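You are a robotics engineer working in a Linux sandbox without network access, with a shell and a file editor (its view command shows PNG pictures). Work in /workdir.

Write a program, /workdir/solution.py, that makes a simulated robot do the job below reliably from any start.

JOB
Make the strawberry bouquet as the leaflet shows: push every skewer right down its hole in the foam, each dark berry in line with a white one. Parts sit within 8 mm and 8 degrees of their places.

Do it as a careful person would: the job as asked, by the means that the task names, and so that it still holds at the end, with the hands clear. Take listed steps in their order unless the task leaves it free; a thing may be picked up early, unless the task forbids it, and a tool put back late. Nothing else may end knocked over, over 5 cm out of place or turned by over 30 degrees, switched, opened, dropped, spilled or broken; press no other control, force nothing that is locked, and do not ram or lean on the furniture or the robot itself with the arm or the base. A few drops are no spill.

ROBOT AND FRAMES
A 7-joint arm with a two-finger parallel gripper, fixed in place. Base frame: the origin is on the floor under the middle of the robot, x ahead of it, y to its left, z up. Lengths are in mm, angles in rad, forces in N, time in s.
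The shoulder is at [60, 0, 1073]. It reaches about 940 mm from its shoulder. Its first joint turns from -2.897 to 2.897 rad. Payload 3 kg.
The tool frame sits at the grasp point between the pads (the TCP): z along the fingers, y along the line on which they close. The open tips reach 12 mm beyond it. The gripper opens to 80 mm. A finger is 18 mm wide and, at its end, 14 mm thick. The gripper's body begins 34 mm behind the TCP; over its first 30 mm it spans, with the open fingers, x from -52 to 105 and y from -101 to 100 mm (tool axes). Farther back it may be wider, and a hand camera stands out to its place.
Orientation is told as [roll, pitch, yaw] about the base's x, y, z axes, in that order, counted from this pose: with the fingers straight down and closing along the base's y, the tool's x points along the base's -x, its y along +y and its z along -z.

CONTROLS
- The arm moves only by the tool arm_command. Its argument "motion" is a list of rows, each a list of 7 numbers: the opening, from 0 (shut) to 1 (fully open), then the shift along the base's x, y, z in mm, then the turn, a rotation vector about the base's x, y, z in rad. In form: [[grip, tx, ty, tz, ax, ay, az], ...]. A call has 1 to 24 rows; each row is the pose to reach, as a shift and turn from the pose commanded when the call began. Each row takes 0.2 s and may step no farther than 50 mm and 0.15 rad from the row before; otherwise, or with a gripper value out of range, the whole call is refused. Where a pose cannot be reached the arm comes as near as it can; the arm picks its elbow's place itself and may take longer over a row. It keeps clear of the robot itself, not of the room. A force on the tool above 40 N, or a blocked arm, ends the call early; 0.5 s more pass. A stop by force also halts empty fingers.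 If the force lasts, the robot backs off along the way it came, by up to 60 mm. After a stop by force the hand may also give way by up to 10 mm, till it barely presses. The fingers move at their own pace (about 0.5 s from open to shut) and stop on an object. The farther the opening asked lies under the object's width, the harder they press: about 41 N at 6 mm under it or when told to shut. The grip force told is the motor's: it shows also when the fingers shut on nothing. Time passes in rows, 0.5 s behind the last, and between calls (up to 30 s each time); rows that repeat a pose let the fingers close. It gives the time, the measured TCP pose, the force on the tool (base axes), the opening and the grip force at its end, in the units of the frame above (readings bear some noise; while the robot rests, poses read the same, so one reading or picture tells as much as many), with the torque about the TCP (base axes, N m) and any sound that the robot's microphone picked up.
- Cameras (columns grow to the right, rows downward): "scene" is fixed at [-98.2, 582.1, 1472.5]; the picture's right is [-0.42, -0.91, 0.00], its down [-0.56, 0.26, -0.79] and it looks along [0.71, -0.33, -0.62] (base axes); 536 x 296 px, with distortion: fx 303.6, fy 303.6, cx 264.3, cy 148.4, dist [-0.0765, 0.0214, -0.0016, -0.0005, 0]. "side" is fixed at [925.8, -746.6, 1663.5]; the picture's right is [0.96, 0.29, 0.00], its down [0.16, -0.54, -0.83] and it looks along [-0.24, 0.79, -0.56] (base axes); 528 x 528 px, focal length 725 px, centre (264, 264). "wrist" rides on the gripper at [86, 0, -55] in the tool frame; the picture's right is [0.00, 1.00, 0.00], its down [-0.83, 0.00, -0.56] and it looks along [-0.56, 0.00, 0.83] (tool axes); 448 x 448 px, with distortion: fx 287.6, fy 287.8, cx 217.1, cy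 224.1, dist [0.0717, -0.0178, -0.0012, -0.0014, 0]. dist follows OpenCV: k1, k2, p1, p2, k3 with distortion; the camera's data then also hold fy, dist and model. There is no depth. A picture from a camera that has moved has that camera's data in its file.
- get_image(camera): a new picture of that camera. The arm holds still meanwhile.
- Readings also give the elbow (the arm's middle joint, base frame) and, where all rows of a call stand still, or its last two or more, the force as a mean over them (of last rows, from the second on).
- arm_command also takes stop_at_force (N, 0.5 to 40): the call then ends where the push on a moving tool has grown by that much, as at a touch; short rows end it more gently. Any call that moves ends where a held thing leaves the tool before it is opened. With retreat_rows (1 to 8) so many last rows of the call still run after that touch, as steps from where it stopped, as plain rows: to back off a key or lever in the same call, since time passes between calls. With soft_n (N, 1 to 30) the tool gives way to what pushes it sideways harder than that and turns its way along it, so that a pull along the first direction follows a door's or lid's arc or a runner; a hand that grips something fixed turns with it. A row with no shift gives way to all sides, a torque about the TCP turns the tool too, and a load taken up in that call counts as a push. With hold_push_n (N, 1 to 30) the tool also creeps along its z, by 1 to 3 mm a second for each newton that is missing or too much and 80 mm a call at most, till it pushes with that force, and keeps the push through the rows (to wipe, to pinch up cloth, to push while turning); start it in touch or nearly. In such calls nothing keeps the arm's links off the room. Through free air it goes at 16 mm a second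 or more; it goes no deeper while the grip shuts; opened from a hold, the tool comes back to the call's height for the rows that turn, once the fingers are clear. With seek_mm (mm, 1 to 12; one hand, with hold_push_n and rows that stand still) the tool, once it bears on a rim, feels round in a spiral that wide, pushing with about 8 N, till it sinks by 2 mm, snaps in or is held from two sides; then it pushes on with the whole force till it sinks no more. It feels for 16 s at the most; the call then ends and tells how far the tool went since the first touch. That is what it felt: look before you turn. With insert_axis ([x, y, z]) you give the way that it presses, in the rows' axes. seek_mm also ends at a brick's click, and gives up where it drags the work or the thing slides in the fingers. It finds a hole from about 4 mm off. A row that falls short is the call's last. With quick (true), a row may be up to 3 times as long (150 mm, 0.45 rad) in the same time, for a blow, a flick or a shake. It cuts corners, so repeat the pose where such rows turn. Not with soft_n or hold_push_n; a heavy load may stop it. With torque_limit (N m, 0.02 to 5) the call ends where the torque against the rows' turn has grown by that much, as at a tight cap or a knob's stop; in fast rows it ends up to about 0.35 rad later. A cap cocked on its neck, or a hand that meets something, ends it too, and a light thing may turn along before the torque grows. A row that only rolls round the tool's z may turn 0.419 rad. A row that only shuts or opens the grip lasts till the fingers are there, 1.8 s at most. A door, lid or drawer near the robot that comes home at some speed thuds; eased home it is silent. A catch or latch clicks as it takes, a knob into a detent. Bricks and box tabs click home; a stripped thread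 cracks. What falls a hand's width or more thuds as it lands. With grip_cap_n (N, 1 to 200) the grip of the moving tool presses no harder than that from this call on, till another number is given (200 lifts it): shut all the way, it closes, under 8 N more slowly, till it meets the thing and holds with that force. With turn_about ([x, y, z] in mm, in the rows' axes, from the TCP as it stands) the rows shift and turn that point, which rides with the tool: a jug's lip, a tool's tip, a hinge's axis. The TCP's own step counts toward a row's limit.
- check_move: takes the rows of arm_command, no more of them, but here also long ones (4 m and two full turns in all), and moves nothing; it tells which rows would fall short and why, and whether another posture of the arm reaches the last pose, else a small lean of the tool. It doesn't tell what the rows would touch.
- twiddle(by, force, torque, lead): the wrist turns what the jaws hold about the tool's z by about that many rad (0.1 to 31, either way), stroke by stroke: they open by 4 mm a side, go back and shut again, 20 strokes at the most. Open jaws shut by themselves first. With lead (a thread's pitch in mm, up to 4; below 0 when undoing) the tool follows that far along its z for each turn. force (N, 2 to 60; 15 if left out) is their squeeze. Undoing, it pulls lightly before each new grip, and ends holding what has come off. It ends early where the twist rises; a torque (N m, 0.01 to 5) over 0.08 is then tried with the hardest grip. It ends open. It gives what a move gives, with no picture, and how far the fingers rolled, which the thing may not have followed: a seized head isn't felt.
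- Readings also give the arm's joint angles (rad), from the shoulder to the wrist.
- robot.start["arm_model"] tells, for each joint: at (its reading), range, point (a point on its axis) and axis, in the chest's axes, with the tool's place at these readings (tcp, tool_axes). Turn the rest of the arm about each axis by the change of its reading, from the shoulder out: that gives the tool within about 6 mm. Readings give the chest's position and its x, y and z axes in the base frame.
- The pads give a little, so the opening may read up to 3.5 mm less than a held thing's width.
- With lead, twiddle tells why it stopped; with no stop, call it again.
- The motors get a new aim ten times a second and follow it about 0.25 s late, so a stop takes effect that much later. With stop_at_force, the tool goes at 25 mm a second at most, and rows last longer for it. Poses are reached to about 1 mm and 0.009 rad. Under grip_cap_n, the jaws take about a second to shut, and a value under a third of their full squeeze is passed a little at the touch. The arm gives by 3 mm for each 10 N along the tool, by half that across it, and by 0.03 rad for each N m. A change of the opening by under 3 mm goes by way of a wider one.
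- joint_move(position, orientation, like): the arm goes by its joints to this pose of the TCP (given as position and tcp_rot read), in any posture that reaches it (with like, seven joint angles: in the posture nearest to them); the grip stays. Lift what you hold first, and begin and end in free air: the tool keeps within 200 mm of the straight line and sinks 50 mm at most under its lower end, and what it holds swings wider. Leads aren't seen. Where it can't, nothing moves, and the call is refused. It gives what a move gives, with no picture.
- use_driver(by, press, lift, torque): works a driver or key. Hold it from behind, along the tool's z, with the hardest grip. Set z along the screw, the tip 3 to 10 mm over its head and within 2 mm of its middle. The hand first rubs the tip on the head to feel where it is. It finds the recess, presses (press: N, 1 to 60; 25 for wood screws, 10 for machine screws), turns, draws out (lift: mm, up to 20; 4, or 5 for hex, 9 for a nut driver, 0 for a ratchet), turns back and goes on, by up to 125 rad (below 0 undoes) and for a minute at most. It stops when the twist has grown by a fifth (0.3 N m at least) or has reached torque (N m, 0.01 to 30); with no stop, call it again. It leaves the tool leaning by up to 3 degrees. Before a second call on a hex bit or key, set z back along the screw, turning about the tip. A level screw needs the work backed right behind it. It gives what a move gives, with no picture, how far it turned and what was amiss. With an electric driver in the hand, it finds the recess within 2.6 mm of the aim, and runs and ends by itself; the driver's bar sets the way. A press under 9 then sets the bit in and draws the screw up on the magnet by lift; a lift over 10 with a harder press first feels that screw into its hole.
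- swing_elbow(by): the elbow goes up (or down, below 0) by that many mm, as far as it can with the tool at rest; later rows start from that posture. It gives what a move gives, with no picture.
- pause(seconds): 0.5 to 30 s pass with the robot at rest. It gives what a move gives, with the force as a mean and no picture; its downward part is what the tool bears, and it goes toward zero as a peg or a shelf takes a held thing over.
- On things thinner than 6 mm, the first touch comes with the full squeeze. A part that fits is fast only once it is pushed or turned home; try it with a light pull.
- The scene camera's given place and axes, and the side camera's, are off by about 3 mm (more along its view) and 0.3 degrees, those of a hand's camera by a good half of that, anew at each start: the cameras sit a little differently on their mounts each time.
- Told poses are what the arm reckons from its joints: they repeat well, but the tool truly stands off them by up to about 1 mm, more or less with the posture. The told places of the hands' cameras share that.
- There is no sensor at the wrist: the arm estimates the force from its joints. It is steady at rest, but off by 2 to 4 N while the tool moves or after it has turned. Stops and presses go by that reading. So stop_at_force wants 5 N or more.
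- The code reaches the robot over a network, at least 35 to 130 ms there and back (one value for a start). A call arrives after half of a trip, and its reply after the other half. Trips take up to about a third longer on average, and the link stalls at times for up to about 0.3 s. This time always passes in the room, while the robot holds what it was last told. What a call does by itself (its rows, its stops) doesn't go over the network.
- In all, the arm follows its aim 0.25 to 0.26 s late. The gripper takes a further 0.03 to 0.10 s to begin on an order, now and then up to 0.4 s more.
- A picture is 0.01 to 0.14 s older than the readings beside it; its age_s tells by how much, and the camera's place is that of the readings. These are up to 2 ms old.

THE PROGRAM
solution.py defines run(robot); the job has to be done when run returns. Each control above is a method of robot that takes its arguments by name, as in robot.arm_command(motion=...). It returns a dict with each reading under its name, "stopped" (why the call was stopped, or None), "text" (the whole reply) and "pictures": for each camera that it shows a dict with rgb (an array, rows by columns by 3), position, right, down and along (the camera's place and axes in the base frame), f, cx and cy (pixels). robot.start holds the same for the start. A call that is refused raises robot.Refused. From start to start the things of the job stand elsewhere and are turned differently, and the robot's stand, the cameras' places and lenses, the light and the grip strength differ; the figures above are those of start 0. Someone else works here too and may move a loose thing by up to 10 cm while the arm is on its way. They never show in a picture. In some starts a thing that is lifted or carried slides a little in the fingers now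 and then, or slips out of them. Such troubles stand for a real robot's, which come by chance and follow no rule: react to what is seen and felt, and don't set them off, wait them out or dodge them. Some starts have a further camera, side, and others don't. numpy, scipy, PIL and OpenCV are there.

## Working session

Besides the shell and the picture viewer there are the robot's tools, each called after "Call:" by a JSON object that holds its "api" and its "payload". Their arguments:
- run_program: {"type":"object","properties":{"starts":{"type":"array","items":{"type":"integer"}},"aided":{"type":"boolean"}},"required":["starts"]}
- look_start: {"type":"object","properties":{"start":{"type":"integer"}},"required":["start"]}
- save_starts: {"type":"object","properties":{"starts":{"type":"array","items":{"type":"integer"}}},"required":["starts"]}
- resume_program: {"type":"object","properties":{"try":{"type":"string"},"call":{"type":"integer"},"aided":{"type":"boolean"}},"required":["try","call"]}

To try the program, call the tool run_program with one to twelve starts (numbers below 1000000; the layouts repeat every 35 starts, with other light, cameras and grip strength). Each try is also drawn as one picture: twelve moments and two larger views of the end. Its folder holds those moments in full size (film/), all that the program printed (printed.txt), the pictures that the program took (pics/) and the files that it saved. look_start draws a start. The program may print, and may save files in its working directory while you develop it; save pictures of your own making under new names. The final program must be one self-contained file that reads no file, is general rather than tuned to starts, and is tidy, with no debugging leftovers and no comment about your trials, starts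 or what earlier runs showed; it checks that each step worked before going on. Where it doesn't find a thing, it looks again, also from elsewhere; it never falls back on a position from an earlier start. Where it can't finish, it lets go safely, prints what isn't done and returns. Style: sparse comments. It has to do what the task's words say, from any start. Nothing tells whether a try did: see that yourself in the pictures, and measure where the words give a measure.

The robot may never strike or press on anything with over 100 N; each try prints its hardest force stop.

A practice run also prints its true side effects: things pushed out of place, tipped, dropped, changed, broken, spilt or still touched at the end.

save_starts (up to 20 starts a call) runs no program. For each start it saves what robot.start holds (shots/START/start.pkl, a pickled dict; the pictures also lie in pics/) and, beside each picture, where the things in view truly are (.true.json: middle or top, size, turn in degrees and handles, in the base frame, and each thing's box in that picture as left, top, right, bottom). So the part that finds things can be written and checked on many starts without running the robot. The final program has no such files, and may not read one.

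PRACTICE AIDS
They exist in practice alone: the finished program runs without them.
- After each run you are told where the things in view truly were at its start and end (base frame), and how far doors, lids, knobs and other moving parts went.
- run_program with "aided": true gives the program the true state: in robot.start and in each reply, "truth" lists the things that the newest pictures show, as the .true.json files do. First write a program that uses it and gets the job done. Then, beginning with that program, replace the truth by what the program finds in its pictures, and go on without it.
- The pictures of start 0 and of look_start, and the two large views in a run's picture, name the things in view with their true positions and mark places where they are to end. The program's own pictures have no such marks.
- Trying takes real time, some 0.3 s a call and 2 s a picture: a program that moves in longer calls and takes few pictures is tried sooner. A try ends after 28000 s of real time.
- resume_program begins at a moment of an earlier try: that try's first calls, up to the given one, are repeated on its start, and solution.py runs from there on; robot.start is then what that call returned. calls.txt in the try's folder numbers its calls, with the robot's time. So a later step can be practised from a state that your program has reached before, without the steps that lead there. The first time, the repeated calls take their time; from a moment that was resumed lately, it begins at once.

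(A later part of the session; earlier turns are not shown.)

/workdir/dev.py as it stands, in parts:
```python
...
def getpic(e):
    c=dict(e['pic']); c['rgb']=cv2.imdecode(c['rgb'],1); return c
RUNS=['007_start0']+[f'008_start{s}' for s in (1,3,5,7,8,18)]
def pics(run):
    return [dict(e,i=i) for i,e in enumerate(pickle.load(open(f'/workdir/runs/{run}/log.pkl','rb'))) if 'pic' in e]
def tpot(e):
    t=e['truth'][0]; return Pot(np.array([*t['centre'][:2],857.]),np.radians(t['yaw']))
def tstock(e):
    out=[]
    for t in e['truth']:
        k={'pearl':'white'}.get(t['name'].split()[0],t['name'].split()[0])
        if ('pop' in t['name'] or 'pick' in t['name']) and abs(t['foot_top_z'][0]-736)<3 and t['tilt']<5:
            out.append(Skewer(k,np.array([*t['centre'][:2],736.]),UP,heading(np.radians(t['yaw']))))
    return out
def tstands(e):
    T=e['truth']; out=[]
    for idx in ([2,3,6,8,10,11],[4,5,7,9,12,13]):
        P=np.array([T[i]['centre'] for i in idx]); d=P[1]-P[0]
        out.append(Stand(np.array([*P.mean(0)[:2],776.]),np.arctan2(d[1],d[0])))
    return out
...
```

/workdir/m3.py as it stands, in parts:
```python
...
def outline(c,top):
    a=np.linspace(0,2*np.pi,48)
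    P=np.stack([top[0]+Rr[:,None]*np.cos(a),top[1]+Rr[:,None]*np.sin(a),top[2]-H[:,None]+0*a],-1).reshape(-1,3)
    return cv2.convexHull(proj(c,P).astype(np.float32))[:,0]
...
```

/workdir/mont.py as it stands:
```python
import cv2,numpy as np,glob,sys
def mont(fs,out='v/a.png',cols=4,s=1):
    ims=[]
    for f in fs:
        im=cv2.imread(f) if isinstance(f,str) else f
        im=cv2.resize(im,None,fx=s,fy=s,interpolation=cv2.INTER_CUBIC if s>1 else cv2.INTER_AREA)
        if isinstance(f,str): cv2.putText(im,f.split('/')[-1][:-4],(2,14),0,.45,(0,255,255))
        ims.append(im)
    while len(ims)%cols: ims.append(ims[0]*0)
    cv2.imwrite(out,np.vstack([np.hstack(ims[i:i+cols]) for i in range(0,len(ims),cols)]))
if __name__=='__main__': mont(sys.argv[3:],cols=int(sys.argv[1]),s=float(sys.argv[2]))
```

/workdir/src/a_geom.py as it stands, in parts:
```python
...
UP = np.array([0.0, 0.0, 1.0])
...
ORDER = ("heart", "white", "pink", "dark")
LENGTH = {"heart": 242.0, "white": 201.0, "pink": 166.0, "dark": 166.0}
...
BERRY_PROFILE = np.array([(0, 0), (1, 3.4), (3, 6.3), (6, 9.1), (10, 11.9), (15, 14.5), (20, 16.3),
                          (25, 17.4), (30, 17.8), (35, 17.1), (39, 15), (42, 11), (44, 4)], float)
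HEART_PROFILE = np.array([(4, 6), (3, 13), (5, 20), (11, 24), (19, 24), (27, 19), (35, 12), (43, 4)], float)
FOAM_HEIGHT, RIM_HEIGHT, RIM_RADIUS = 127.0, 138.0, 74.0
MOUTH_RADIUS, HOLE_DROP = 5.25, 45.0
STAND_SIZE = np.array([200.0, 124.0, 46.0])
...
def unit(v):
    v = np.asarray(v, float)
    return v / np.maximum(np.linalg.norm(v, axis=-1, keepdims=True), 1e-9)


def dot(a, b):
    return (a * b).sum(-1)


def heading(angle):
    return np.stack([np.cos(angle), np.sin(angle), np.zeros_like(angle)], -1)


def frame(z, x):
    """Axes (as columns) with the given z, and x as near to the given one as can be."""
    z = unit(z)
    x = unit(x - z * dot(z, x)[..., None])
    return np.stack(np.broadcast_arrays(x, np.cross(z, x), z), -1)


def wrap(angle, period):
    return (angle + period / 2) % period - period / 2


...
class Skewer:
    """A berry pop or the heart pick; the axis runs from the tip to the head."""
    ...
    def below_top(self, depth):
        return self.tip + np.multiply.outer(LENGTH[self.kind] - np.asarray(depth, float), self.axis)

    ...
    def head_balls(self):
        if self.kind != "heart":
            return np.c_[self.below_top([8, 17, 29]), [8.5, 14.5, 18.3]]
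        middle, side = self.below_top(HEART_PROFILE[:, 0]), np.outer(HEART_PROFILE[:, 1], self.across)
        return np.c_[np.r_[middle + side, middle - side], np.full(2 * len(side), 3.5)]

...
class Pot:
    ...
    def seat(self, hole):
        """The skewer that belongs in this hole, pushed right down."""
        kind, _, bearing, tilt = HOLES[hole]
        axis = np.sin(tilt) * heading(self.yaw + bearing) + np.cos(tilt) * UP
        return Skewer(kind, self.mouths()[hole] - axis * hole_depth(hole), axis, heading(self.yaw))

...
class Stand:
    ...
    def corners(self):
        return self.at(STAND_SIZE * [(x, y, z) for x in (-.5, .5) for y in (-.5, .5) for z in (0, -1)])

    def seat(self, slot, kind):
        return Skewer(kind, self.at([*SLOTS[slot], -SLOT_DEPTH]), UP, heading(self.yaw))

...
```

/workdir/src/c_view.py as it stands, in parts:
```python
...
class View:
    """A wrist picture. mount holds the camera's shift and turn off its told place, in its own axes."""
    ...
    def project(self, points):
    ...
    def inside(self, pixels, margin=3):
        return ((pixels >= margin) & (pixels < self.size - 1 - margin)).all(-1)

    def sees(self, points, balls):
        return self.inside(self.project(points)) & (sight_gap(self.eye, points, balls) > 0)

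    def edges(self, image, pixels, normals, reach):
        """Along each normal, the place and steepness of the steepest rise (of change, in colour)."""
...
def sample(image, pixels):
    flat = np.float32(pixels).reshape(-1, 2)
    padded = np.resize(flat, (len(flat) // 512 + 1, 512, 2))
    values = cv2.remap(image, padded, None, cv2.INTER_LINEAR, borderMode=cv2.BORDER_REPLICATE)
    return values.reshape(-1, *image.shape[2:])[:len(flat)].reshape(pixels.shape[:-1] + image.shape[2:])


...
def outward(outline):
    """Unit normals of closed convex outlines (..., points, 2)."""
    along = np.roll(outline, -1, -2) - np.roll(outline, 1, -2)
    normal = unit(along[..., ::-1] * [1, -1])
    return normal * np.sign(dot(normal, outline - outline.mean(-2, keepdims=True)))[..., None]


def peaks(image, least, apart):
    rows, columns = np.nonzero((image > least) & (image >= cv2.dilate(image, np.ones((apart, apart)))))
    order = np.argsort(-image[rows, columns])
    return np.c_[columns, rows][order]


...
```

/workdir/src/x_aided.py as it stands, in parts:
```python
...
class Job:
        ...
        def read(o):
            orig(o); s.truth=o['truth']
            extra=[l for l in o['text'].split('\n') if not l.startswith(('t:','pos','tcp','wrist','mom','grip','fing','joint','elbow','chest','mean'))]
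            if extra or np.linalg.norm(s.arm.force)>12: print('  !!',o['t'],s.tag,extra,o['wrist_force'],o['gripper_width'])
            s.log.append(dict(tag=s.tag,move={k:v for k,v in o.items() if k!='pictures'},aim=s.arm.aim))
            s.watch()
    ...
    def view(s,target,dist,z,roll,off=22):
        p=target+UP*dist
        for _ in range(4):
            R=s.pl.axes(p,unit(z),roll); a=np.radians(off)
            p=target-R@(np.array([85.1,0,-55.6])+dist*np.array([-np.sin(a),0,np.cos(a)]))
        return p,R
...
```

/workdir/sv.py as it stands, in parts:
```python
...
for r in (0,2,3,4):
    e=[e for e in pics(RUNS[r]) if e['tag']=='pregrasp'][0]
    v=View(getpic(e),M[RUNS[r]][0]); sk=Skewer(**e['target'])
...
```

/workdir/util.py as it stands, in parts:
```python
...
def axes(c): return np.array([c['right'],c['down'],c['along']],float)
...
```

View /workdir/v/a.png

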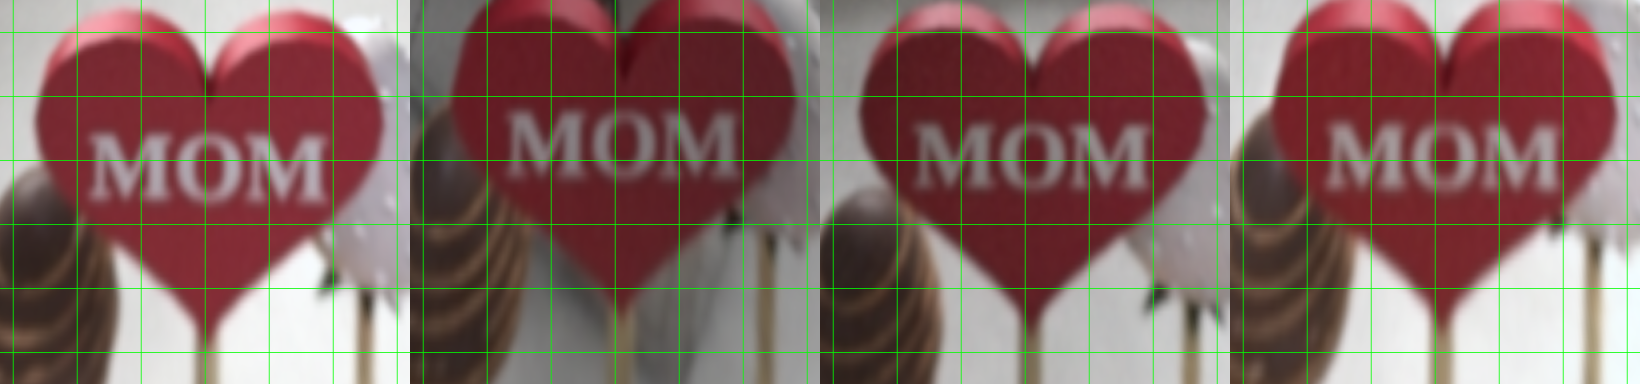

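```bash
cd /workdir && cat > src/d_find.py <<'E'
def silhouette(view, cloud, count):
    """Evenly spread points of the convex outline that a body shows to the camera."""
    pixels = view.project(cloud)
    hull = cv2.convexHull(np.float32(pixels), returnPoints=False)[:, 0]
    ring = np.r_[hull, hull[0]]
    run = np.r_[0, np.cumsum(np.linalg.norm(np.diff(pixels[ring], axis=0), axis=1))]
    at = np.linspace(0, run[-1], count, endpoint=False)
    return np.stack([np.interp(at, run, cloud[ring, i]) for i in range(3)], 1)


def fit_outline(view, image, outline, x, spread, reaches, least, usable):
    """The x that brings outline(x) onto the picture's edges, and which of its points then lie on one."""
    for reach in reaches:
        pixels = view.project(outline(x))
        normals = outward(pixels)
        found, slope = view.edges(image, pixels, normals, reach)
        good = usable & view.inside(found) & (slope > least)

        def miss(x):
            return dot(view.project(outline(x)) - found, normals)

        x = least_squares(lambda x: np.r_[miss(x)[good], x / spread], x, loss="cauchy",
                          f_scale=max(reach / 4, 0.8)).x
    return x, good & (np.abs(miss(x)) < reaches[-1] * 0.7)


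def track_stand(view, stand, balls):
    """The stand's place refitted to this view, or None if it isn't about where it was."""
    for reaches in ((14, 7), (4, 2)):
        points = silhouette(view, stand.corners(), 160)
        local = (points - stand.centre) @ frame(UP, heading(stand.yaw))
        usable = view.sees(points, balls)

        def moved(x):
            return Stand(stand.centre + [x[0], x[1], 0], stand.yaw + x[2] / 100)

        x, agree = fit_outline(view, -view.yellow, lambda x: moved(x).at(local), np.zeros(3), 100, reaches,
                               0.04, usable)
        stand = moved(x)
    sides = [np.abs(local[:, i] - s * STAND_SIZE[i] / 2) < 1 for i in (0, 1) for s in (-1, 1)]
    shown = sum((agree & side).sum() >= 8 for side in sides)
    return stand if shown >= 3 and agree.sum() > 0.55 * usable.sum() else None


def wooden_blocks(view, level):
    """Rough places of wooden things of about a stand's size, with their tops at this level; best first."""
    cell = 6.0
    span = np.arange(-110, 111) * cell
    plan = np.stack([*np.meshgrid(span + view.eye[0], span + view.eye[1]), np.full((221, 221), level - 8)], -1)
    pixels = view.project(plan)
    wood = np.clip((view.yellow - 0.15) / 0.2, 0, 1) * (view.yellow > 1.3 * view.red)
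    wood = np.float32(sample(wood, pixels) * view.inside(pixels))
    x, y = np.meshgrid(span[85:136], span[85:136])
    yaws, scores = np.arange(0, np.pi, np.pi / 30), []
    for c, s in zip(np.cos(yaws), np.sin(yaws)):
        beyond = np.maximum(np.abs(c * x + s * y) - STAND_SIZE[0] / 2, np.abs(c * y - s * x) - STAND_SIZE[1] / 2)
        top, around = beyond < 0, (beyond > 5) & (beyond < 30)
        scores.append(cv2.filter2D(wood, -1, top / top.sum() - around / around.sum()))
    best = np.argmax(scores, 0)
    return [Stand(np.r_[plan[j, i, :2], level], yaws[best[j, i]]) for i, j in peaks(np.max(scores, 0), 0.3, 41)]


def head_cloud(skewer):
    if skewer.kind == "heart":
        t = np.linspace(-2.5, 2.5, 70)
        depth = 20.5 - 1.72 * (13 * np.cos(t) - 5 * np.cos(2 * t) - 2 * np.cos(3 * t) - np.cos(4 * t))
        face = skewer.below_top(depth) + np.outer(27.2 * np.sin(t) ** 3, skewer.across)
        half = 2.5 * np.cross(skewer.axis, skewer.across)
        return np.r_[face + half, face - half]
    ring = heading(np.arange(36) * np.pi / 18) @ frame(skewer.axis, skewer.across).T
    return (skewer.below_top(BERRY_PROFILE[:, :1]) + BERRY_PROFILE[:, 1:, None] * ring).reshape(-1, 3)


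def likeness(view, kind):
    """From 0 to 1, how well each pixel's colour suits this kind of head."""
    def above(values, level):
        return np.clip((values - level) / 0.08 + 0.5, 0, 1)

    if kind == "heart":
        return above(view.red, 0.65) * above(-view.yellow, -0.15)
    if kind == "white":
        return above(-np.abs(view.red), -0.14) * above(-np.abs(view.yellow), -0.2)
    tinted = above(view.red, 0.14) * above(-view.red, -0.7)
    return tinted * (above(-view.yellow, -0.02) if kind == "pink" else
                     above(view.yellow, 0.02) * above(1.15 * view.red - view.yellow, 0))


def locate_head(view, skewer, ways, ranges, balls):
    """The shift that brings the head onto its outline in the picture, and how well it fits, from 0 to 1.

    The search runs along the three ways (rows), each within its range.
    """
    cloud = head_cloud(skewer)
    points = silhouette(view, cloud, 60)
    scale = view.scale(skewer.waist)
    normals = outward(view.project(points)) * max(scale, 1.5)
    grid = np.stack(np.meshgrid(*(np.arange(low, high + 0.1, 1.5) for low, high in ranges)), -1).reshape(-1, 3)
    pixels = view.project(points + (grid @ ways)[:, None])
    usable = view.sees(points, balls)
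    colour = likeness(view, skewer.kind)
    image = np.dstack([view.log, 0.25 * colour])
    contrast = np.linalg.norm(sample(image, pixels + normals) - sample(image, pixels - normals), axis=2)
    score = (np.tanh(contrast / 0.25) + 0.5) * (0.3 + sample(colour, pixels - 2 * normals)) * view.inside(pixels)
    x = grid[(score * usable).sum(1).argmax()]
    points = silhouette(view, cloud + x @ ways, 90) - x @ ways
    usable = view.sees(points + x @ ways, balls)
    x, agree = fit_outline(view, image, lambda x: points + x @ ways, x, np.ptp(ranges, axis=1) / 2 + 0.1,
                           np.maximum(np.array([1.6, 1.0]) * scale, 1.5), 0.025, usable)
    pixels = view.project(points + x @ ways)[usable]
    if len(pixels) < 25:
        return x @ ways, 0.0
    middle = view.project(skewer.waist + x @ ways)
    filling = sample(colour, middle + np.multiply.outer([0.4, 0.6, 0.8], pixels - middle)).mean()
    return x @ ways, agree.sum() / usable.sum() * min(filling / 0.7, 1)


E
cat >> dev.py <<'E'
M=pickle.load(open('/workdir/mounts.pkl','rb'))
NB=np.zeros((0,4))
def draw(im,v,P,c=(0,255,0),s=1):
    for u in v.project(P).reshape(-1,2): cv2.circle(im,tuple(np.int32(np.round((u+.5)*s-.5))),0 if s==1 else 1,c,-1)
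E
cat > t2.py <<'E'
from dev import *
for run in RUNS:
  for e in pics(run):
    if e['tag'] in('survey','calib'):
        v=View(getpic(e),M[run][0]); t=time.time(); B=wooden_blocks(v,776); out=[]
        for b in B:
            T=min(tstands(e),key=lambda s:np.linalg.norm(s.centre-b.centre)); k=track_stand(v,b,NB)
            out.append('%.0f'%np.linalg.norm(T.centre-b.centre)+('' if k is None else ' -> %s %.1f'%((k.centre-T.centre)[:2].round(1),np.degrees(wrap(k.yaw-T.yaw,np.pi)))))
        print(run[4:],e['tag'],out)
E
python3 t2.py
```

```text
start0 survey ['22 -> [-0.5  1.7] -0.5']
start0 survey ['3 -> [1.  0.8] 0.2', '10 -> [1.9 2.2] -0.4']
start0 calib ['12 -> [ 1.1 -0.8] 1.2']
start0 calib ['77', '60', '64', '69', '56', '60', '65', '47', '52', '56', '61', '45', '43', '39', '53', '48', '73', '69', '65', '73', '77', '36', '39', '33', '40', '34', '29', '47', '42', '50', '31', '59', '97', '84', '84', '85', '87', '89', '91', '77', '78', '78', '80', '81', '83', '86', '71', '72', '73', '74', '76', '78', '65', '96', '64', '67', '68', '67', '66', '62', '61', '60', '72', '70', '97', '99', '100', '90', '90', '95', '91', '93', '96', '102']
start0 calib ['5 -> [-0.6  1.4] 0.2']
start0 calib ['24']
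start1 survey ['14 -> [1.1 2. ] -0.8']
start1 survey ['1 -> [1.3 3. ] -0.1', '8 -> [0.9 1.5] -0.0']
start1 calib ['10 -> [-1.4  2.8] -1.1']
start1 calib ['78', '74', '82', '78', '74', '70', '67', '86', '82', '79', '75', '72', '70', '68', '66', '84', '81', '78', '75', '73', '72', '81', '79']
start1 calib ['23 -> [-0.4  2.3] -0.1']
start1 calib ['9 -> [0.2 2.1] 0.0', '75', '68', '71', '69', '67', '65', '64', '63']
start3 survey ['18 -> [0.8 2.4] -0.6']
start3 survey ['4 -> [-0.2  3.1] -0.2', '10 -> [0.6 0.1] -0.1']
start3 calib ['14 -> [-1.4  0. ] -1.1']
start3 calib ['16 -> [-0. -1.] -0.6', '75', '59', '44']
start3 calib ['26 -> [-2.6  4. ] -0.3']
start3 calib ['9 -> [-1.7  2.6] -0.6', '76', '74', '71', '69', '64', '73', '68']
start5 survey ['21 -> [2.4 0.2] -0.7']
start5 survey ['0 -> [2.  1.8] 0.2', '7 -> [ 2.5 -1. ] -0.3']
start5 calib ['5 -> [ 1.3 -2.4] -0.1']
start5 calib ['34', '63']
start5 calib ['2 -> [0.3 2.3] 0.1']
start5 calib ['2']
start7 survey ['11 -> [0.  2.1] -0.3']
start7 survey ['4 -> [1.8 2.6] 0.0', '11 -> [1.8 0.8] 0.2']
start7 calib ['8 -> [1.8 0.5] -0.6']
start7 calib []
start7 calib ['22 -> [-0.   2.4] -0.0']
start7 calib ['23 -> [-0.2  1.7] 0.1', '67']
start8 survey ['4 -> [ 0.5 -0. ] 0.3', '11 -> [ 1.6 -0.9] 0.5']
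start8 survey []
start8 calib ['8 -> [0.8 0.5] -0.4']
start8 calib []
start8 calib ['28 -> [-0.2  1.4] 0.1']
start8 calib ['22 -> [-0.4  1.3] -0.0']
start18 survey ['23 -> [1.5 2.4] -0.6']
start18 survey ['3 -> [0.3 2.5] 0.2', '12 -> [0.4 2. ] -0.3']
start18 calib ['8']
start18 calib ['56', '73', '78', '59', '65', '70', '75', '62', '67', '73', '79', '60', '65', '71', '77', '58', '64', '70', '76', '63', '69', '75', '81', '62', '68', '74', '80', '63', '69', '74', '80', '69', '75', '81']
start18 calib ['13 -> [-0.5  2.4] 0.1']
start18 calib ['20 -> [-0.4  1.7] -0.0', '24', '34', '29', '77', '72', '67', '42', '47', '66', '62', '59', '55', '52', '61', '62', '58', '56', '66', '54', '59', '59', '60', '60', '71', '66', '85', '79', '90', '98']
```

```bash
cd /workdir && python3 - <<'E'
s=open('src/d_find.py').read()
s=s.replace('''    best = np.argmax(scores, 0)
    return [Stand(np.r_[plan[j, i, :2], level], yaws[best[j, i]]) for i, j in peaks(np.max(scores, 0), 0.3, 41)]
''','''    best, blocks = np.argmax(scores, 0), []
    for i, j in peaks(np.max(scores, 0), 0.3, 41):
        centre = np.r_[plan[j, i, :2], level]
        if all(np.linalg.norm(centre - block.centre) > STAND_SIZE[1] for block in blocks):
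            blocks.append(Stand(centre, yaws[best[j, i]]))
    return blocks
''')
open('src/d_find.py','w').write(s)
E
cat > t3.py <<'E'
from dev import *
ims=[]
for run in RUNS:
  out=[]
  for e in pics(run):
    if e['tag']=='pregrasp':
        v=View(getpic(e),M[run][0]); sk=Skewer(**e['target']); t=time.time()
        B=np.vstack([NB]+[s.head_balls() for s in tstock(e) if np.linalg.norm(s.tip-sk.tip)>5])
        d,q=locate_head(v,sk,np.eye(3),[(-9,9),(-9,9),(-1.5,1.5)],B); t=time.time()-t
        o=[locate_head(v,replace(sk,kind=k),np.eye(3),[(-9,9),(-9,9),(-1.5,1.5)],B)[1] for k in ORDER if k!=sk.kind]
        o2=locate_head(v,replace(sk,tip=sk.tip+e['R'][:,1]*42),np.eye(3),[(-9,9),(-9,9),(-1.5,1.5)],B)[1]
        out.append([ORDER.index(sk.kind),*(d@e['R'])[:2],d[2],q,max(o),o2,t])
        im=getpic(e)['rgb'][:,:,::-1].copy(); draw(im,v,silhouette(v,head_cloud(sk)+d,50)); u=v.project(sk.waist)
        ims.append((q,cv2.getRectSubPix(im,(140,140),tuple(u))))
  out=np.array(out)
  for k in range(4):
      o=out[out[:,0]==k]
      if len(o): print(run[4:],ORDER[k],o[:,1:4].mean(0),o[:,1:4].std(0),'q',o[:,4].min().round(2),'other',o[:,5:].max(0))
ims.sort(key=lambda a:a[0])
mont([a[1] for a in ims[:16]+ims[-8:]],cols=8,s=1.6)
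E
python3 t3.py
```

```text
start0 heart [-0.89 -0.52 -1.99] [0. 0. 0.] q 0.73 other [0.44 0.07 0.02]
start0 white [1.89 0.47 4.1 ] [1.31 0.84 1.7 ] q 0.7 other [0.   0.33 0.02]
start0 pink [2.26 0.59 3.32] [2.3  0.73 2.66] q 0.72 other [0.4  0.02 0.02]
start0 dark [1.55 0.22 2.19] [1.55 0.23 2.05] q 0.7 other [0.43 0.11 0.02]
start1 heart [-1.92 -1.19 -1.06] [0. 0. 0.] q 0.76 other [0.38 0.08 0.01]
start1 white [ 0.6  -0.34  3.76] [1.27 0.62 1.37] q 0.67 other [0.   0.52 0.02]
start1 pink [-0.72  0.09  1.41] [3.31 0.76 1.9 ] q 0.61 other [0.43 0.01 0.02]
start1 dark [-1.35 -0.41  1.61] [2.84 0.4  2.48] q 0.64 other [0.57 0.24 0.02]
start3 heart [-1.96 -1.38  0.68] [0. 0. 0.] q 0.83 other [0.27 0.11 0.01]
start3 white [-0.28  0.47  3.2 ] [0.98 0.96 1.43] q 0.57 other [0.02 0.61 0.02]
start3 pink [-1.1   0.65  2.49] [3.76 0.46 2.49] q 0.63 other [0.44 0.03 0.02]
start3 dark [-1.94  0.4   1.86] [3.51 0.28 3.93] q 0.63 other [0.51 0.03 0.02]
start5 heart [-1.67 -1.17 -0.46] [0. 0. 0.] q 0.82 other [0.49 0.14 0.01]
start5 white [ 0.72 -0.03  3.03] [1.36 0.89 1.18] q 0.64 other [0.   0.47 0.02]
start5 pink [0.13 0.17 3.27] [2.84 0.5  1.75] q 0.74 other [0.34 0.04 0.02]
start5 dark [1.46 0.02 2.95] [2.03 0.17 2.81] q 0.64 other [0.49 0.06 0.02]
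start7 heart [-2.13 -1.34 -1.75] [0. 0. 0.] q 0.72 other [0.3  0.09 0.01]
start7 white [ 0.84 -0.03  2.88] [1.27 0.4  2.16] q 0.66 other [0.   0.4  0.01]
start7 pink [ 0.89 -0.66  3.45] [3.92 0.56 2.66] q 0.61 other [0.38 0.01 0.02]
start7 dark [-1.18 -0.42  0.21] [0.72 0.27 1.78] q 0.61 other [0.47 0.02 0.02]
start8 heart [-0.75 -0.58 -0.94] [0. 0. 0.] q 0.79 other [0.36 0.08 0.01]
start8 white [ 0.94 -0.03  2.58] [1.02 0.6  1.15] q 0.61 other [0.05 0.44 0.02]
start8 pink [0.07 1.02 2.33] [4.61 0.29 3.51] q 0.67 other [0.56 0.08 0.01]
start8 dark [-0.92 -0.15  1.19] [2.22 0.52 1.47] q 0.57 other [0.59 0.05 0.02]
start18 heart [-1.45 -1.56 -0.87] [0. 0. 0.] q 0.76 other [0.4  0.07 0.02]
start18 white [ 0.99 -0.81  4.13] [1.23 0.24 1.36] q 0.66 other [0.02 0.36 0.02]
start18 pink [-1.9  -0.31  1.1 ] [3.3  0.82 1.96] q 0.51 other [0.32 0.02 0.02]
start18 dark [ 0.67 -1.1   0.09] [0. 0. 0.] q 0.76 other [0.3  0.01 0.01]
```

View /workdir/v/a.png

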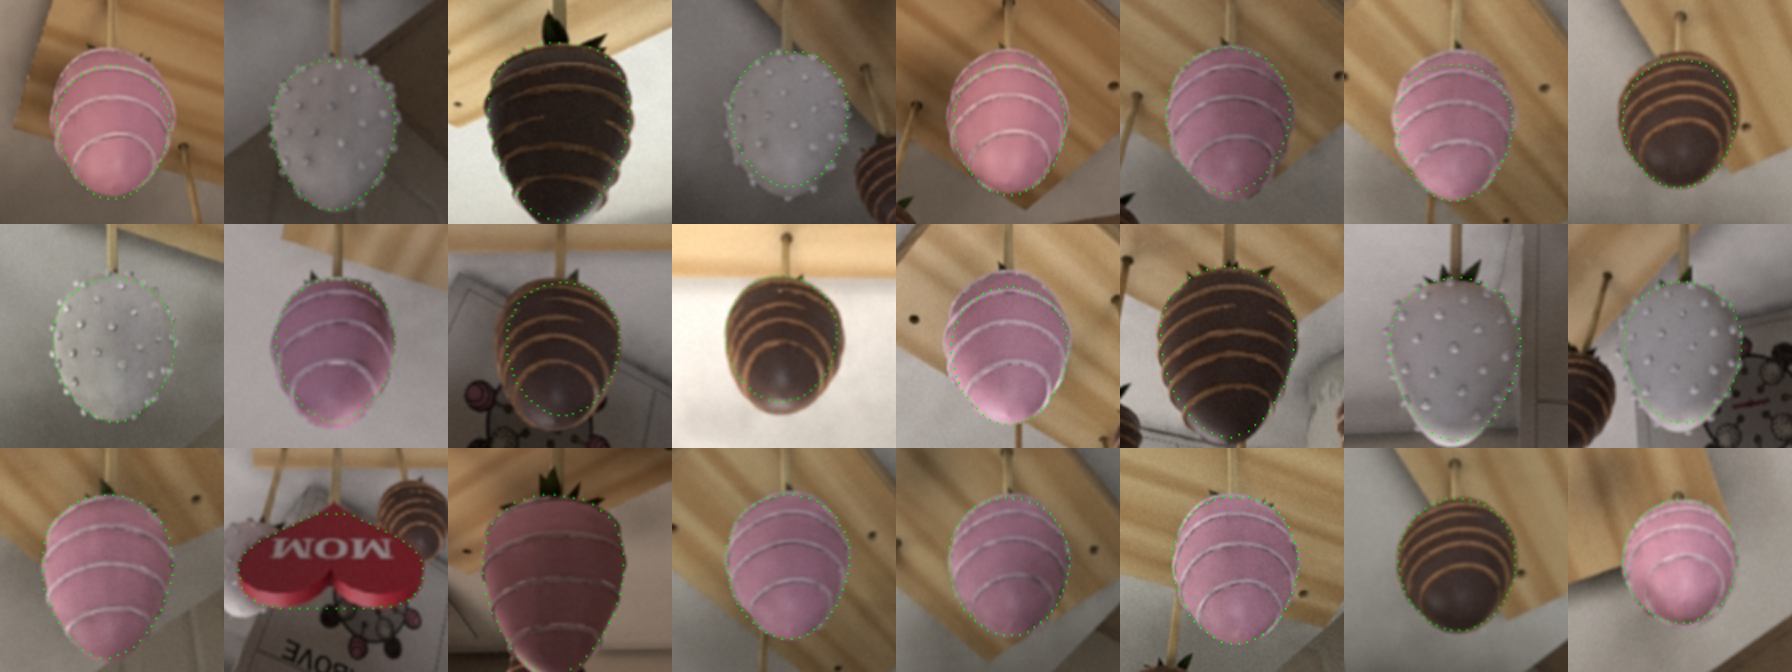

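```bash
cd /workdir && cat > t4.py <<'E'
from dev import *
import dev
D=np.array([0,1,3,6,10,15,20,25,30,35,39,42,44.])
data=[]
for run in RUNS:
  for e in pics(run):
    if e['tag']=='pregrasp' and e['target']['kind']!='heart':
        v=View(getpic(e),M[run][0]); sk=Skewer(**e['target'])
    elif e['tag']=='after' and e['hole']>0 and run in RUNS[3:6]:
        v=View(getpic(e),M[run][0]); p=tpot(e); p.centre[2]=857.5; sk=p.seat(e['hole'])
        t=min(e['truth'],key=lambda t:np.linalg.norm(t['centre']-sk.below_top(LENGTH[sk.kind]/2)))
        if np.linalg.norm(t['centre']-sk.below_top(LENGTH[sk.kind]/2))>4: continue
        sk.axis=unit(t['centre']-sk.tip)
    else: continue
    im=np.log(np.float32(cv2.medianBlur(np.uint8(np.clip(v.rgb,0,255)),9))+6)
    data.append([v,sk,im,np.zeros(3)])
print(len(data))
prof=BERRY_PROFILE
def basis():
    t=np.gradient(prof,axis=0); n=unit(np.c_[-t[:,1],t[:,0]]); n[0]=(-1,0); return n
for kinds in (('white',),('pink',),('dark',),('white','pink','dark')):
  for it in range(6):
    A=[];b=[]
    for d in data:
        v,sk,im,x=d
        if sk.kind not in kinds: continue
        P=silhouette(v,head_cloud(sk)+x,90); px=v.project(P); n=outward(px); sc=v.scale(sk.waist)
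        f,s=v.edges(im,px,n,(3 if it<2 else 1.5)*sc); off=dot(f-px,n)/sc; good=s>.03
        J=np.stack([dot(v.project(P+e)-px,n)/sc for e in np.eye(3)],1); st=np.zeros(3)
        Pm=np.eye(3)*1+np.outer(sk.axis,sk.axis)*30
        for _ in range(5):
            w=good/(1+((J@st-off)/.6)**2); st=np.linalg.solve(J.T*w@J+Pm,J.T@(w*off)-Pm@x)
        dep=LENGTH[sk.kind]-(P-x-sk.tip)@sk.axis
        W=np.stack([np.interp(dep,prof[:,0],e) for e in np.eye(len(prof))],1)
        A.append(W*np.sqrt(w)[:,None]); b.append((off-J@st)*np.sqrt(w)); d[3]=x+st
    A=np.vstack(A);b=np.concatenate(b); S=np.diff(np.eye(len(prof)),1,axis=0)*4
    u=np.linalg.solve(A.T@A+S.T@S,A.T@b); prof+=u[:,None]*basis()
  X=np.array([[d[3]@unit(np.cross(np.cross(d[1].axis,d[0].eye-d[1].waist),d[1].axis)),d[3]@d[0].axes[0],d[3]@d[1].axis] for d in data if d[1].kind in kinds])
  print(kinds,prof.round(1).tolist(),(A**2).sum(0).round(),X.mean(0),X.std(0),b.std())
E
python3 t4.py
```

```text
119
('white',) [[-1.4, 0.0], [-0.3, 4.0], [1.5, 7.6], [4.9, 10.5], [9.3, 13.1], [14.7, 15.3], [19.7, 17.2], [24.9, 18.1], [30.0, 18.4], [35.1, 17.5], [39.3, 15.3], [42.4, 11.2], [44.4, 4.1]] [  0.  11. 200. 209. 149. 125. 174. 147. 206. 352. 172.   0.   0.] [-0.75  0.02  0.04] [0.61 0.72 0.04] 0.3209175833850869
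('pink',) [[-2.3, 0.0], [-1.1, 4.3], [1.1, 7.9], [4.7, 10.8], [9.3, 13.2], [14.4, 15.9], [19.7, 17.5], [24.9, 18.5], [30.0, 17.9], [35.2, 17.8], [39.7, 15.8], [42.9, 11.4], [45.0, 4.3]] [  0.   4. 206. 182. 100. 234. 183. 353.  68. 577. 222.   0.   0.] [-0.05  0.04  0.  ] [0.84 0.64 0.04] 0.3318199439646566
('dark',) [[-2.1, 0.0], [-1.0, 4.3], [1.4, 7.6], [5.0, 10.3], [9.4, 12.9], [14.6, 15.5], [19.8, 17.0], [24.9, 18.4], [30.0, 18.6], [35.1, 17.5], [39.1, 15.1], [42.2, 11.1], [44.2, 4.1]] [  0.  56. 152. 146. 103. 213.  91. 249. 288. 331. 209.   0.   0.] [-0.48 -0.1   0.  ] [0.71 0.52 0.06] 0.317159502450967
('white', 'pink', 'dark') [[-2.5, 0.0], [-1.3, 4.4], [1.2, 7.8], [4.8, 10.6], [9.3, 13.1], [14.5, 15.6], [19.7, 17.2], [24.9, 18.4], [30.0, 18.3], [35.2, 17.6], [39.1, 15.1], [42.1, 11.0], [44.1, 4.0]] [   0.  113.  639.  455.  368.  551.  384.  745.  552. 1599.  297.    0.    0.] [-0.31 -0.02  0.01] [0.82 0.64 0.05] 0.32517569050284967
```

```bash
cd /workdir && python3 - <<'E'
s=open('src/a_geom.py').read()
a=s.index('BERRY_PROFILE'); b=s.index('HEART_PROFILE')
s=s[:a]+'''BERRY_PROFILE = np.array([(-1.7, 0), (-0.8, 4.2), (1.3, 7.7), (4.8, 10.6), (9.3, 13.1), (14.5, 15.5),
                          (19.7, 17.2), (25, 18.3), (30, 18.4), (35, 17.6), (39, 15.2), (42, 11), (44, 4)])
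'''+s[b:]
s=s.replace('FOAM_HEIGHT, RIM_HEIGHT, RIM_RADIUS = 127.0','FOAM_HEIGHT, RIM_HEIGHT, RIM_RADIUS = 128.0').replace('HOLE_DROP = 5.25, 45.0','HOLE_DROP = 5.25, 46.0')
open('src/a_geom.py','w').write(s)
s=open('src/d_find.py').read()
a=s.index('def fit_outline'); b=s.index('def track_stand')
s=s[:a]+'''def fit_outline(view, image, outline, x, spread, reaches, least, usable):
    """The x that brings outline(x) onto the picture's edges, and which of its points then lie on one."""
    prior = np.eye(len(x)) * (5 / np.asarray(spread)) ** 2
    for reach in reaches:
        pixels = view.project(outline(x))
        normals = outward(pixels)
        found, slope = view.edges(image, pixels, normals, reach)
        offset, good = dot(found - pixels, normals), usable & view.inside(found) & (slope > least)
        design = np.stack([dot(view.project(outline(x + e)) - pixels, normals) for e in np.eye(len(x))], 1)
        step = np.zeros(len(x))
        for _ in range(8):
            weighted = design.T * good / (1 + ((design @ step - offset) / max(reach / 3, 0.8)) ** 2)
            step = np.linalg.solve(weighted @ design + prior, weighted @ offset - prior @ x)
        x = x + step
    return x, good & (np.abs(design @ step - offset) < reaches[-1] * 0.7)


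'''+s[b:]
a=s.index('def likeness')
s=s[:a]+'''def likeness(log, kind):
    """From 0 to 1, how well each pixel's colour suits this kind of head."""
    def above(values, level):
        return np.clip((values - level) / 0.08 + 0.5, 0, 1)

    red, yellow = log[..., 0] - log[..., 1], log[..., 1] - log[..., 2]
    if kind == "heart":
        return above(red, 0.6) * above(-yellow, -0.15)
    if kind == "white":
        return above(-np.abs(red), -0.16) * above(-np.abs(yellow), -0.2)
    if kind == "pink":
        return above(red - yellow, 0.22) * above(-red, -0.75) * above(-yellow, -0.04)
    return above(red, 0.12) * above(yellow, 0.02) * above(1.3 * red - yellow, 0)


def locate_head(view, skewer, ways, ranges, balls):
    """The shift that brings the head onto its outline in the picture, and how well it fits, from 0 to 1.

    The search runs along the three ways (rows), each within its range.
    """
    scale = view.scale(skewer.waist)
    smooth = cv2.medianBlur(np.uint8(np.clip(view.rgb, 0, 255)), 2 * int(min(2.2 * scale, 7)) + 1)
    smooth = view.log if skewer.kind == "heart" else np.log(np.float32(smooth) + 6)
    colour = likeness(smooth, skewer.kind)
    image = np.dstack([smooth, 0.2 * colour])

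    cloud = head_cloud(skewer)
    points = silhouette(view, cloud, 60)
    normals = outward(view.project(points)) * max(scale, 1.5)
    grid = np.stack(np.meshgrid(*(np.linspace(low, high, int((high - low) / 1.5) + 2) for low, high in ranges)), -1)
    grid = grid.reshape(-1, 3)
    pixels = view.project(points + (grid @ ways)[:, None])
    contrast = np.linalg.norm(sample(image, pixels + normals) - sample(image, pixels - normals), axis=2)
    score = (np.tanh(contrast / 0.25) + 0.5) * (0.3 + sample(colour, pixels - 2 * normals))
    score = np.where(view.inside(pixels), score, 1.0) * view.sees(points, balls)
    x = grid[score.sum(1).argmax()]

    points = silhouette(view, cloud + x @ ways, 90) - x @ ways
    usable = view.sees(points + x @ ways, balls)
    if usable.sum() < 25:
        return x @ ways, 0.0
    x, agree = fit_outline(view, image, lambda x: points + x @ ways, x, np.ptp(ranges, axis=1) / 3,
                           np.maximum(np.array([1.8, 1.2]) * scale, 1.5), 0.025, usable)
    pixels, middle = view.project(points + x @ ways)[usable], view.project(skewer.waist + x @ ways)
    filling = sample(colour, middle + np.multiply.outer([0.4, 0.6, 0.8], pixels - middle)).mean()
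    return x @ ways, agree.sum() / usable.sum() * min(filling / 0.8, 1) ** 2


'''
open('src/d_find.py','w').write(s)
E
sed -i 's/(-1.5,1.5)/(-.7,.7)/g' t3.py; sed -i 's/857\.\]/858.]/' dev.py; python3 t3.py
```

```text
start0 heart [ 0.37 -0.34 -0.08] [0. 0. 0.] q 0.52 other [0.36 0.01 0.03]
start0 white [-0.19  0.51 -0.01] [0.18 0.94 0.02] q 0.78 other [0.   0.17 0.03]
start0 pink [ 0.9   0.4  -0.01] [0.47 1.12 0.03] q 0.61 other [0.14 0.   0.02]
start0 dark [ 0.08  0.13 -0.03] [0.48 0.26 0.04] q 0.64 other [0.34 0.01 0.03]
start1 heart [-1.07 -1.13 -0.04] [0. 0. 0.] q 0.62 other [0.09 0.02 0.03]
start1 white [-0.97 -0.3   0.01] [0.4  0.69 0.02] q 0.67 other [0.   0.44 0.03]
start1 pink [-0.09 -0.08 -0.  ] [0.36 0.34 0.02] q 0.69 other [0.24 0.   0.03]
start1 dark [-1.   -0.6  -0.03] [0.28 0.51 0.07] q 0.79 other [0.43 0.04 0.03]
start3 heart [-2.3  -1.28  0.04] [0. 0. 0.] q 0.71 other [0.1  0.02 0.02]
start3 white [-2.81  0.06  0.07] [1.04 0.78 0.03] q 0.62 other [0.   0.39 0.03]
start3 pink [-1.11  0.23  0.03] [0.61 0.43 0.01] q 0.73 other [0.2  0.   0.03]
start3 dark [-2.04 -0.05  0.03] [0.99 0.5  0.05] q 0.59 other [0.47 0.   0.03]
start5 heart [-1.36 -1.16 -0.03] [0. 0. 0.] q 0.59 other [0.3  0.03 0.02]
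start5 white [-0.75 -0.    0.  ] [0.82 0.87 0.02] q 0.61 other [0.   0.3  0.03]
start5 pink [-0.18  0.1   0.  ] [0.61 0.41 0.02] q 0.77 other [0.09 0.   0.02]
start5 dark [-0.29 -0.24 -0.02] [0.72 0.2  0.07] q 0.6 other [0.33 0.01 0.03]
start7 heart [-0.77 -1.27 -0.06] [0. 0. 0.] q 0.58 other [0.09 0.02 0.03]
start7 white [-0.8  -0.13 -0.01] [0.39 0.46 0.03] q 0.7 other [0.   0.26 0.03]
start7 pink [-0.17 -0.69 -0.01] [0.82 0.56 0.02] q 0.7 other [0.2  0.   0.03]
start7 dark [-0.8  -0.31 -0.04] [0.77 0.21 0.05] q 0.63 other [0.26 0.   0.03]
start8 heart [-0.05 -0.54 -0.05] [0. 0. 0.] q 0.63 other [0.19 0.02 0.02]
start8 white [-0.24 -0.08 -0.  ] [0.26 0.6  0.01] q 0.63 other [0.01 0.19 0.03]
start8 pink [ 0.69  0.79 -0.  ] [0.45 0.36 0.02] q 0.79 other [0.22 0.01 0.02]
start8 dark [-0.49  0.25  0.01] [0.14 0.42 0.04] q 0.81 other [0.32 0.01 0.03]
start18 heart [-0.87 -1.56 -0.04] [0. 0. 0.] q 0.57 other [0.28 0.01 0.03]
start18 white [-1.38 -0.88  0.02] [0.5  0.45 0.04] q 0.7 other [0.   0.23 0.03]
start18 pink [-0.41 -0.46  0.03] [1.02 0.66 0.02] q 0.78 other [0.21 0.   0.03]
start18 dark [-0.33 -0.79  0.05] [0. 0. 0.] q 0.9 other [0.16 0.   0.02]
```

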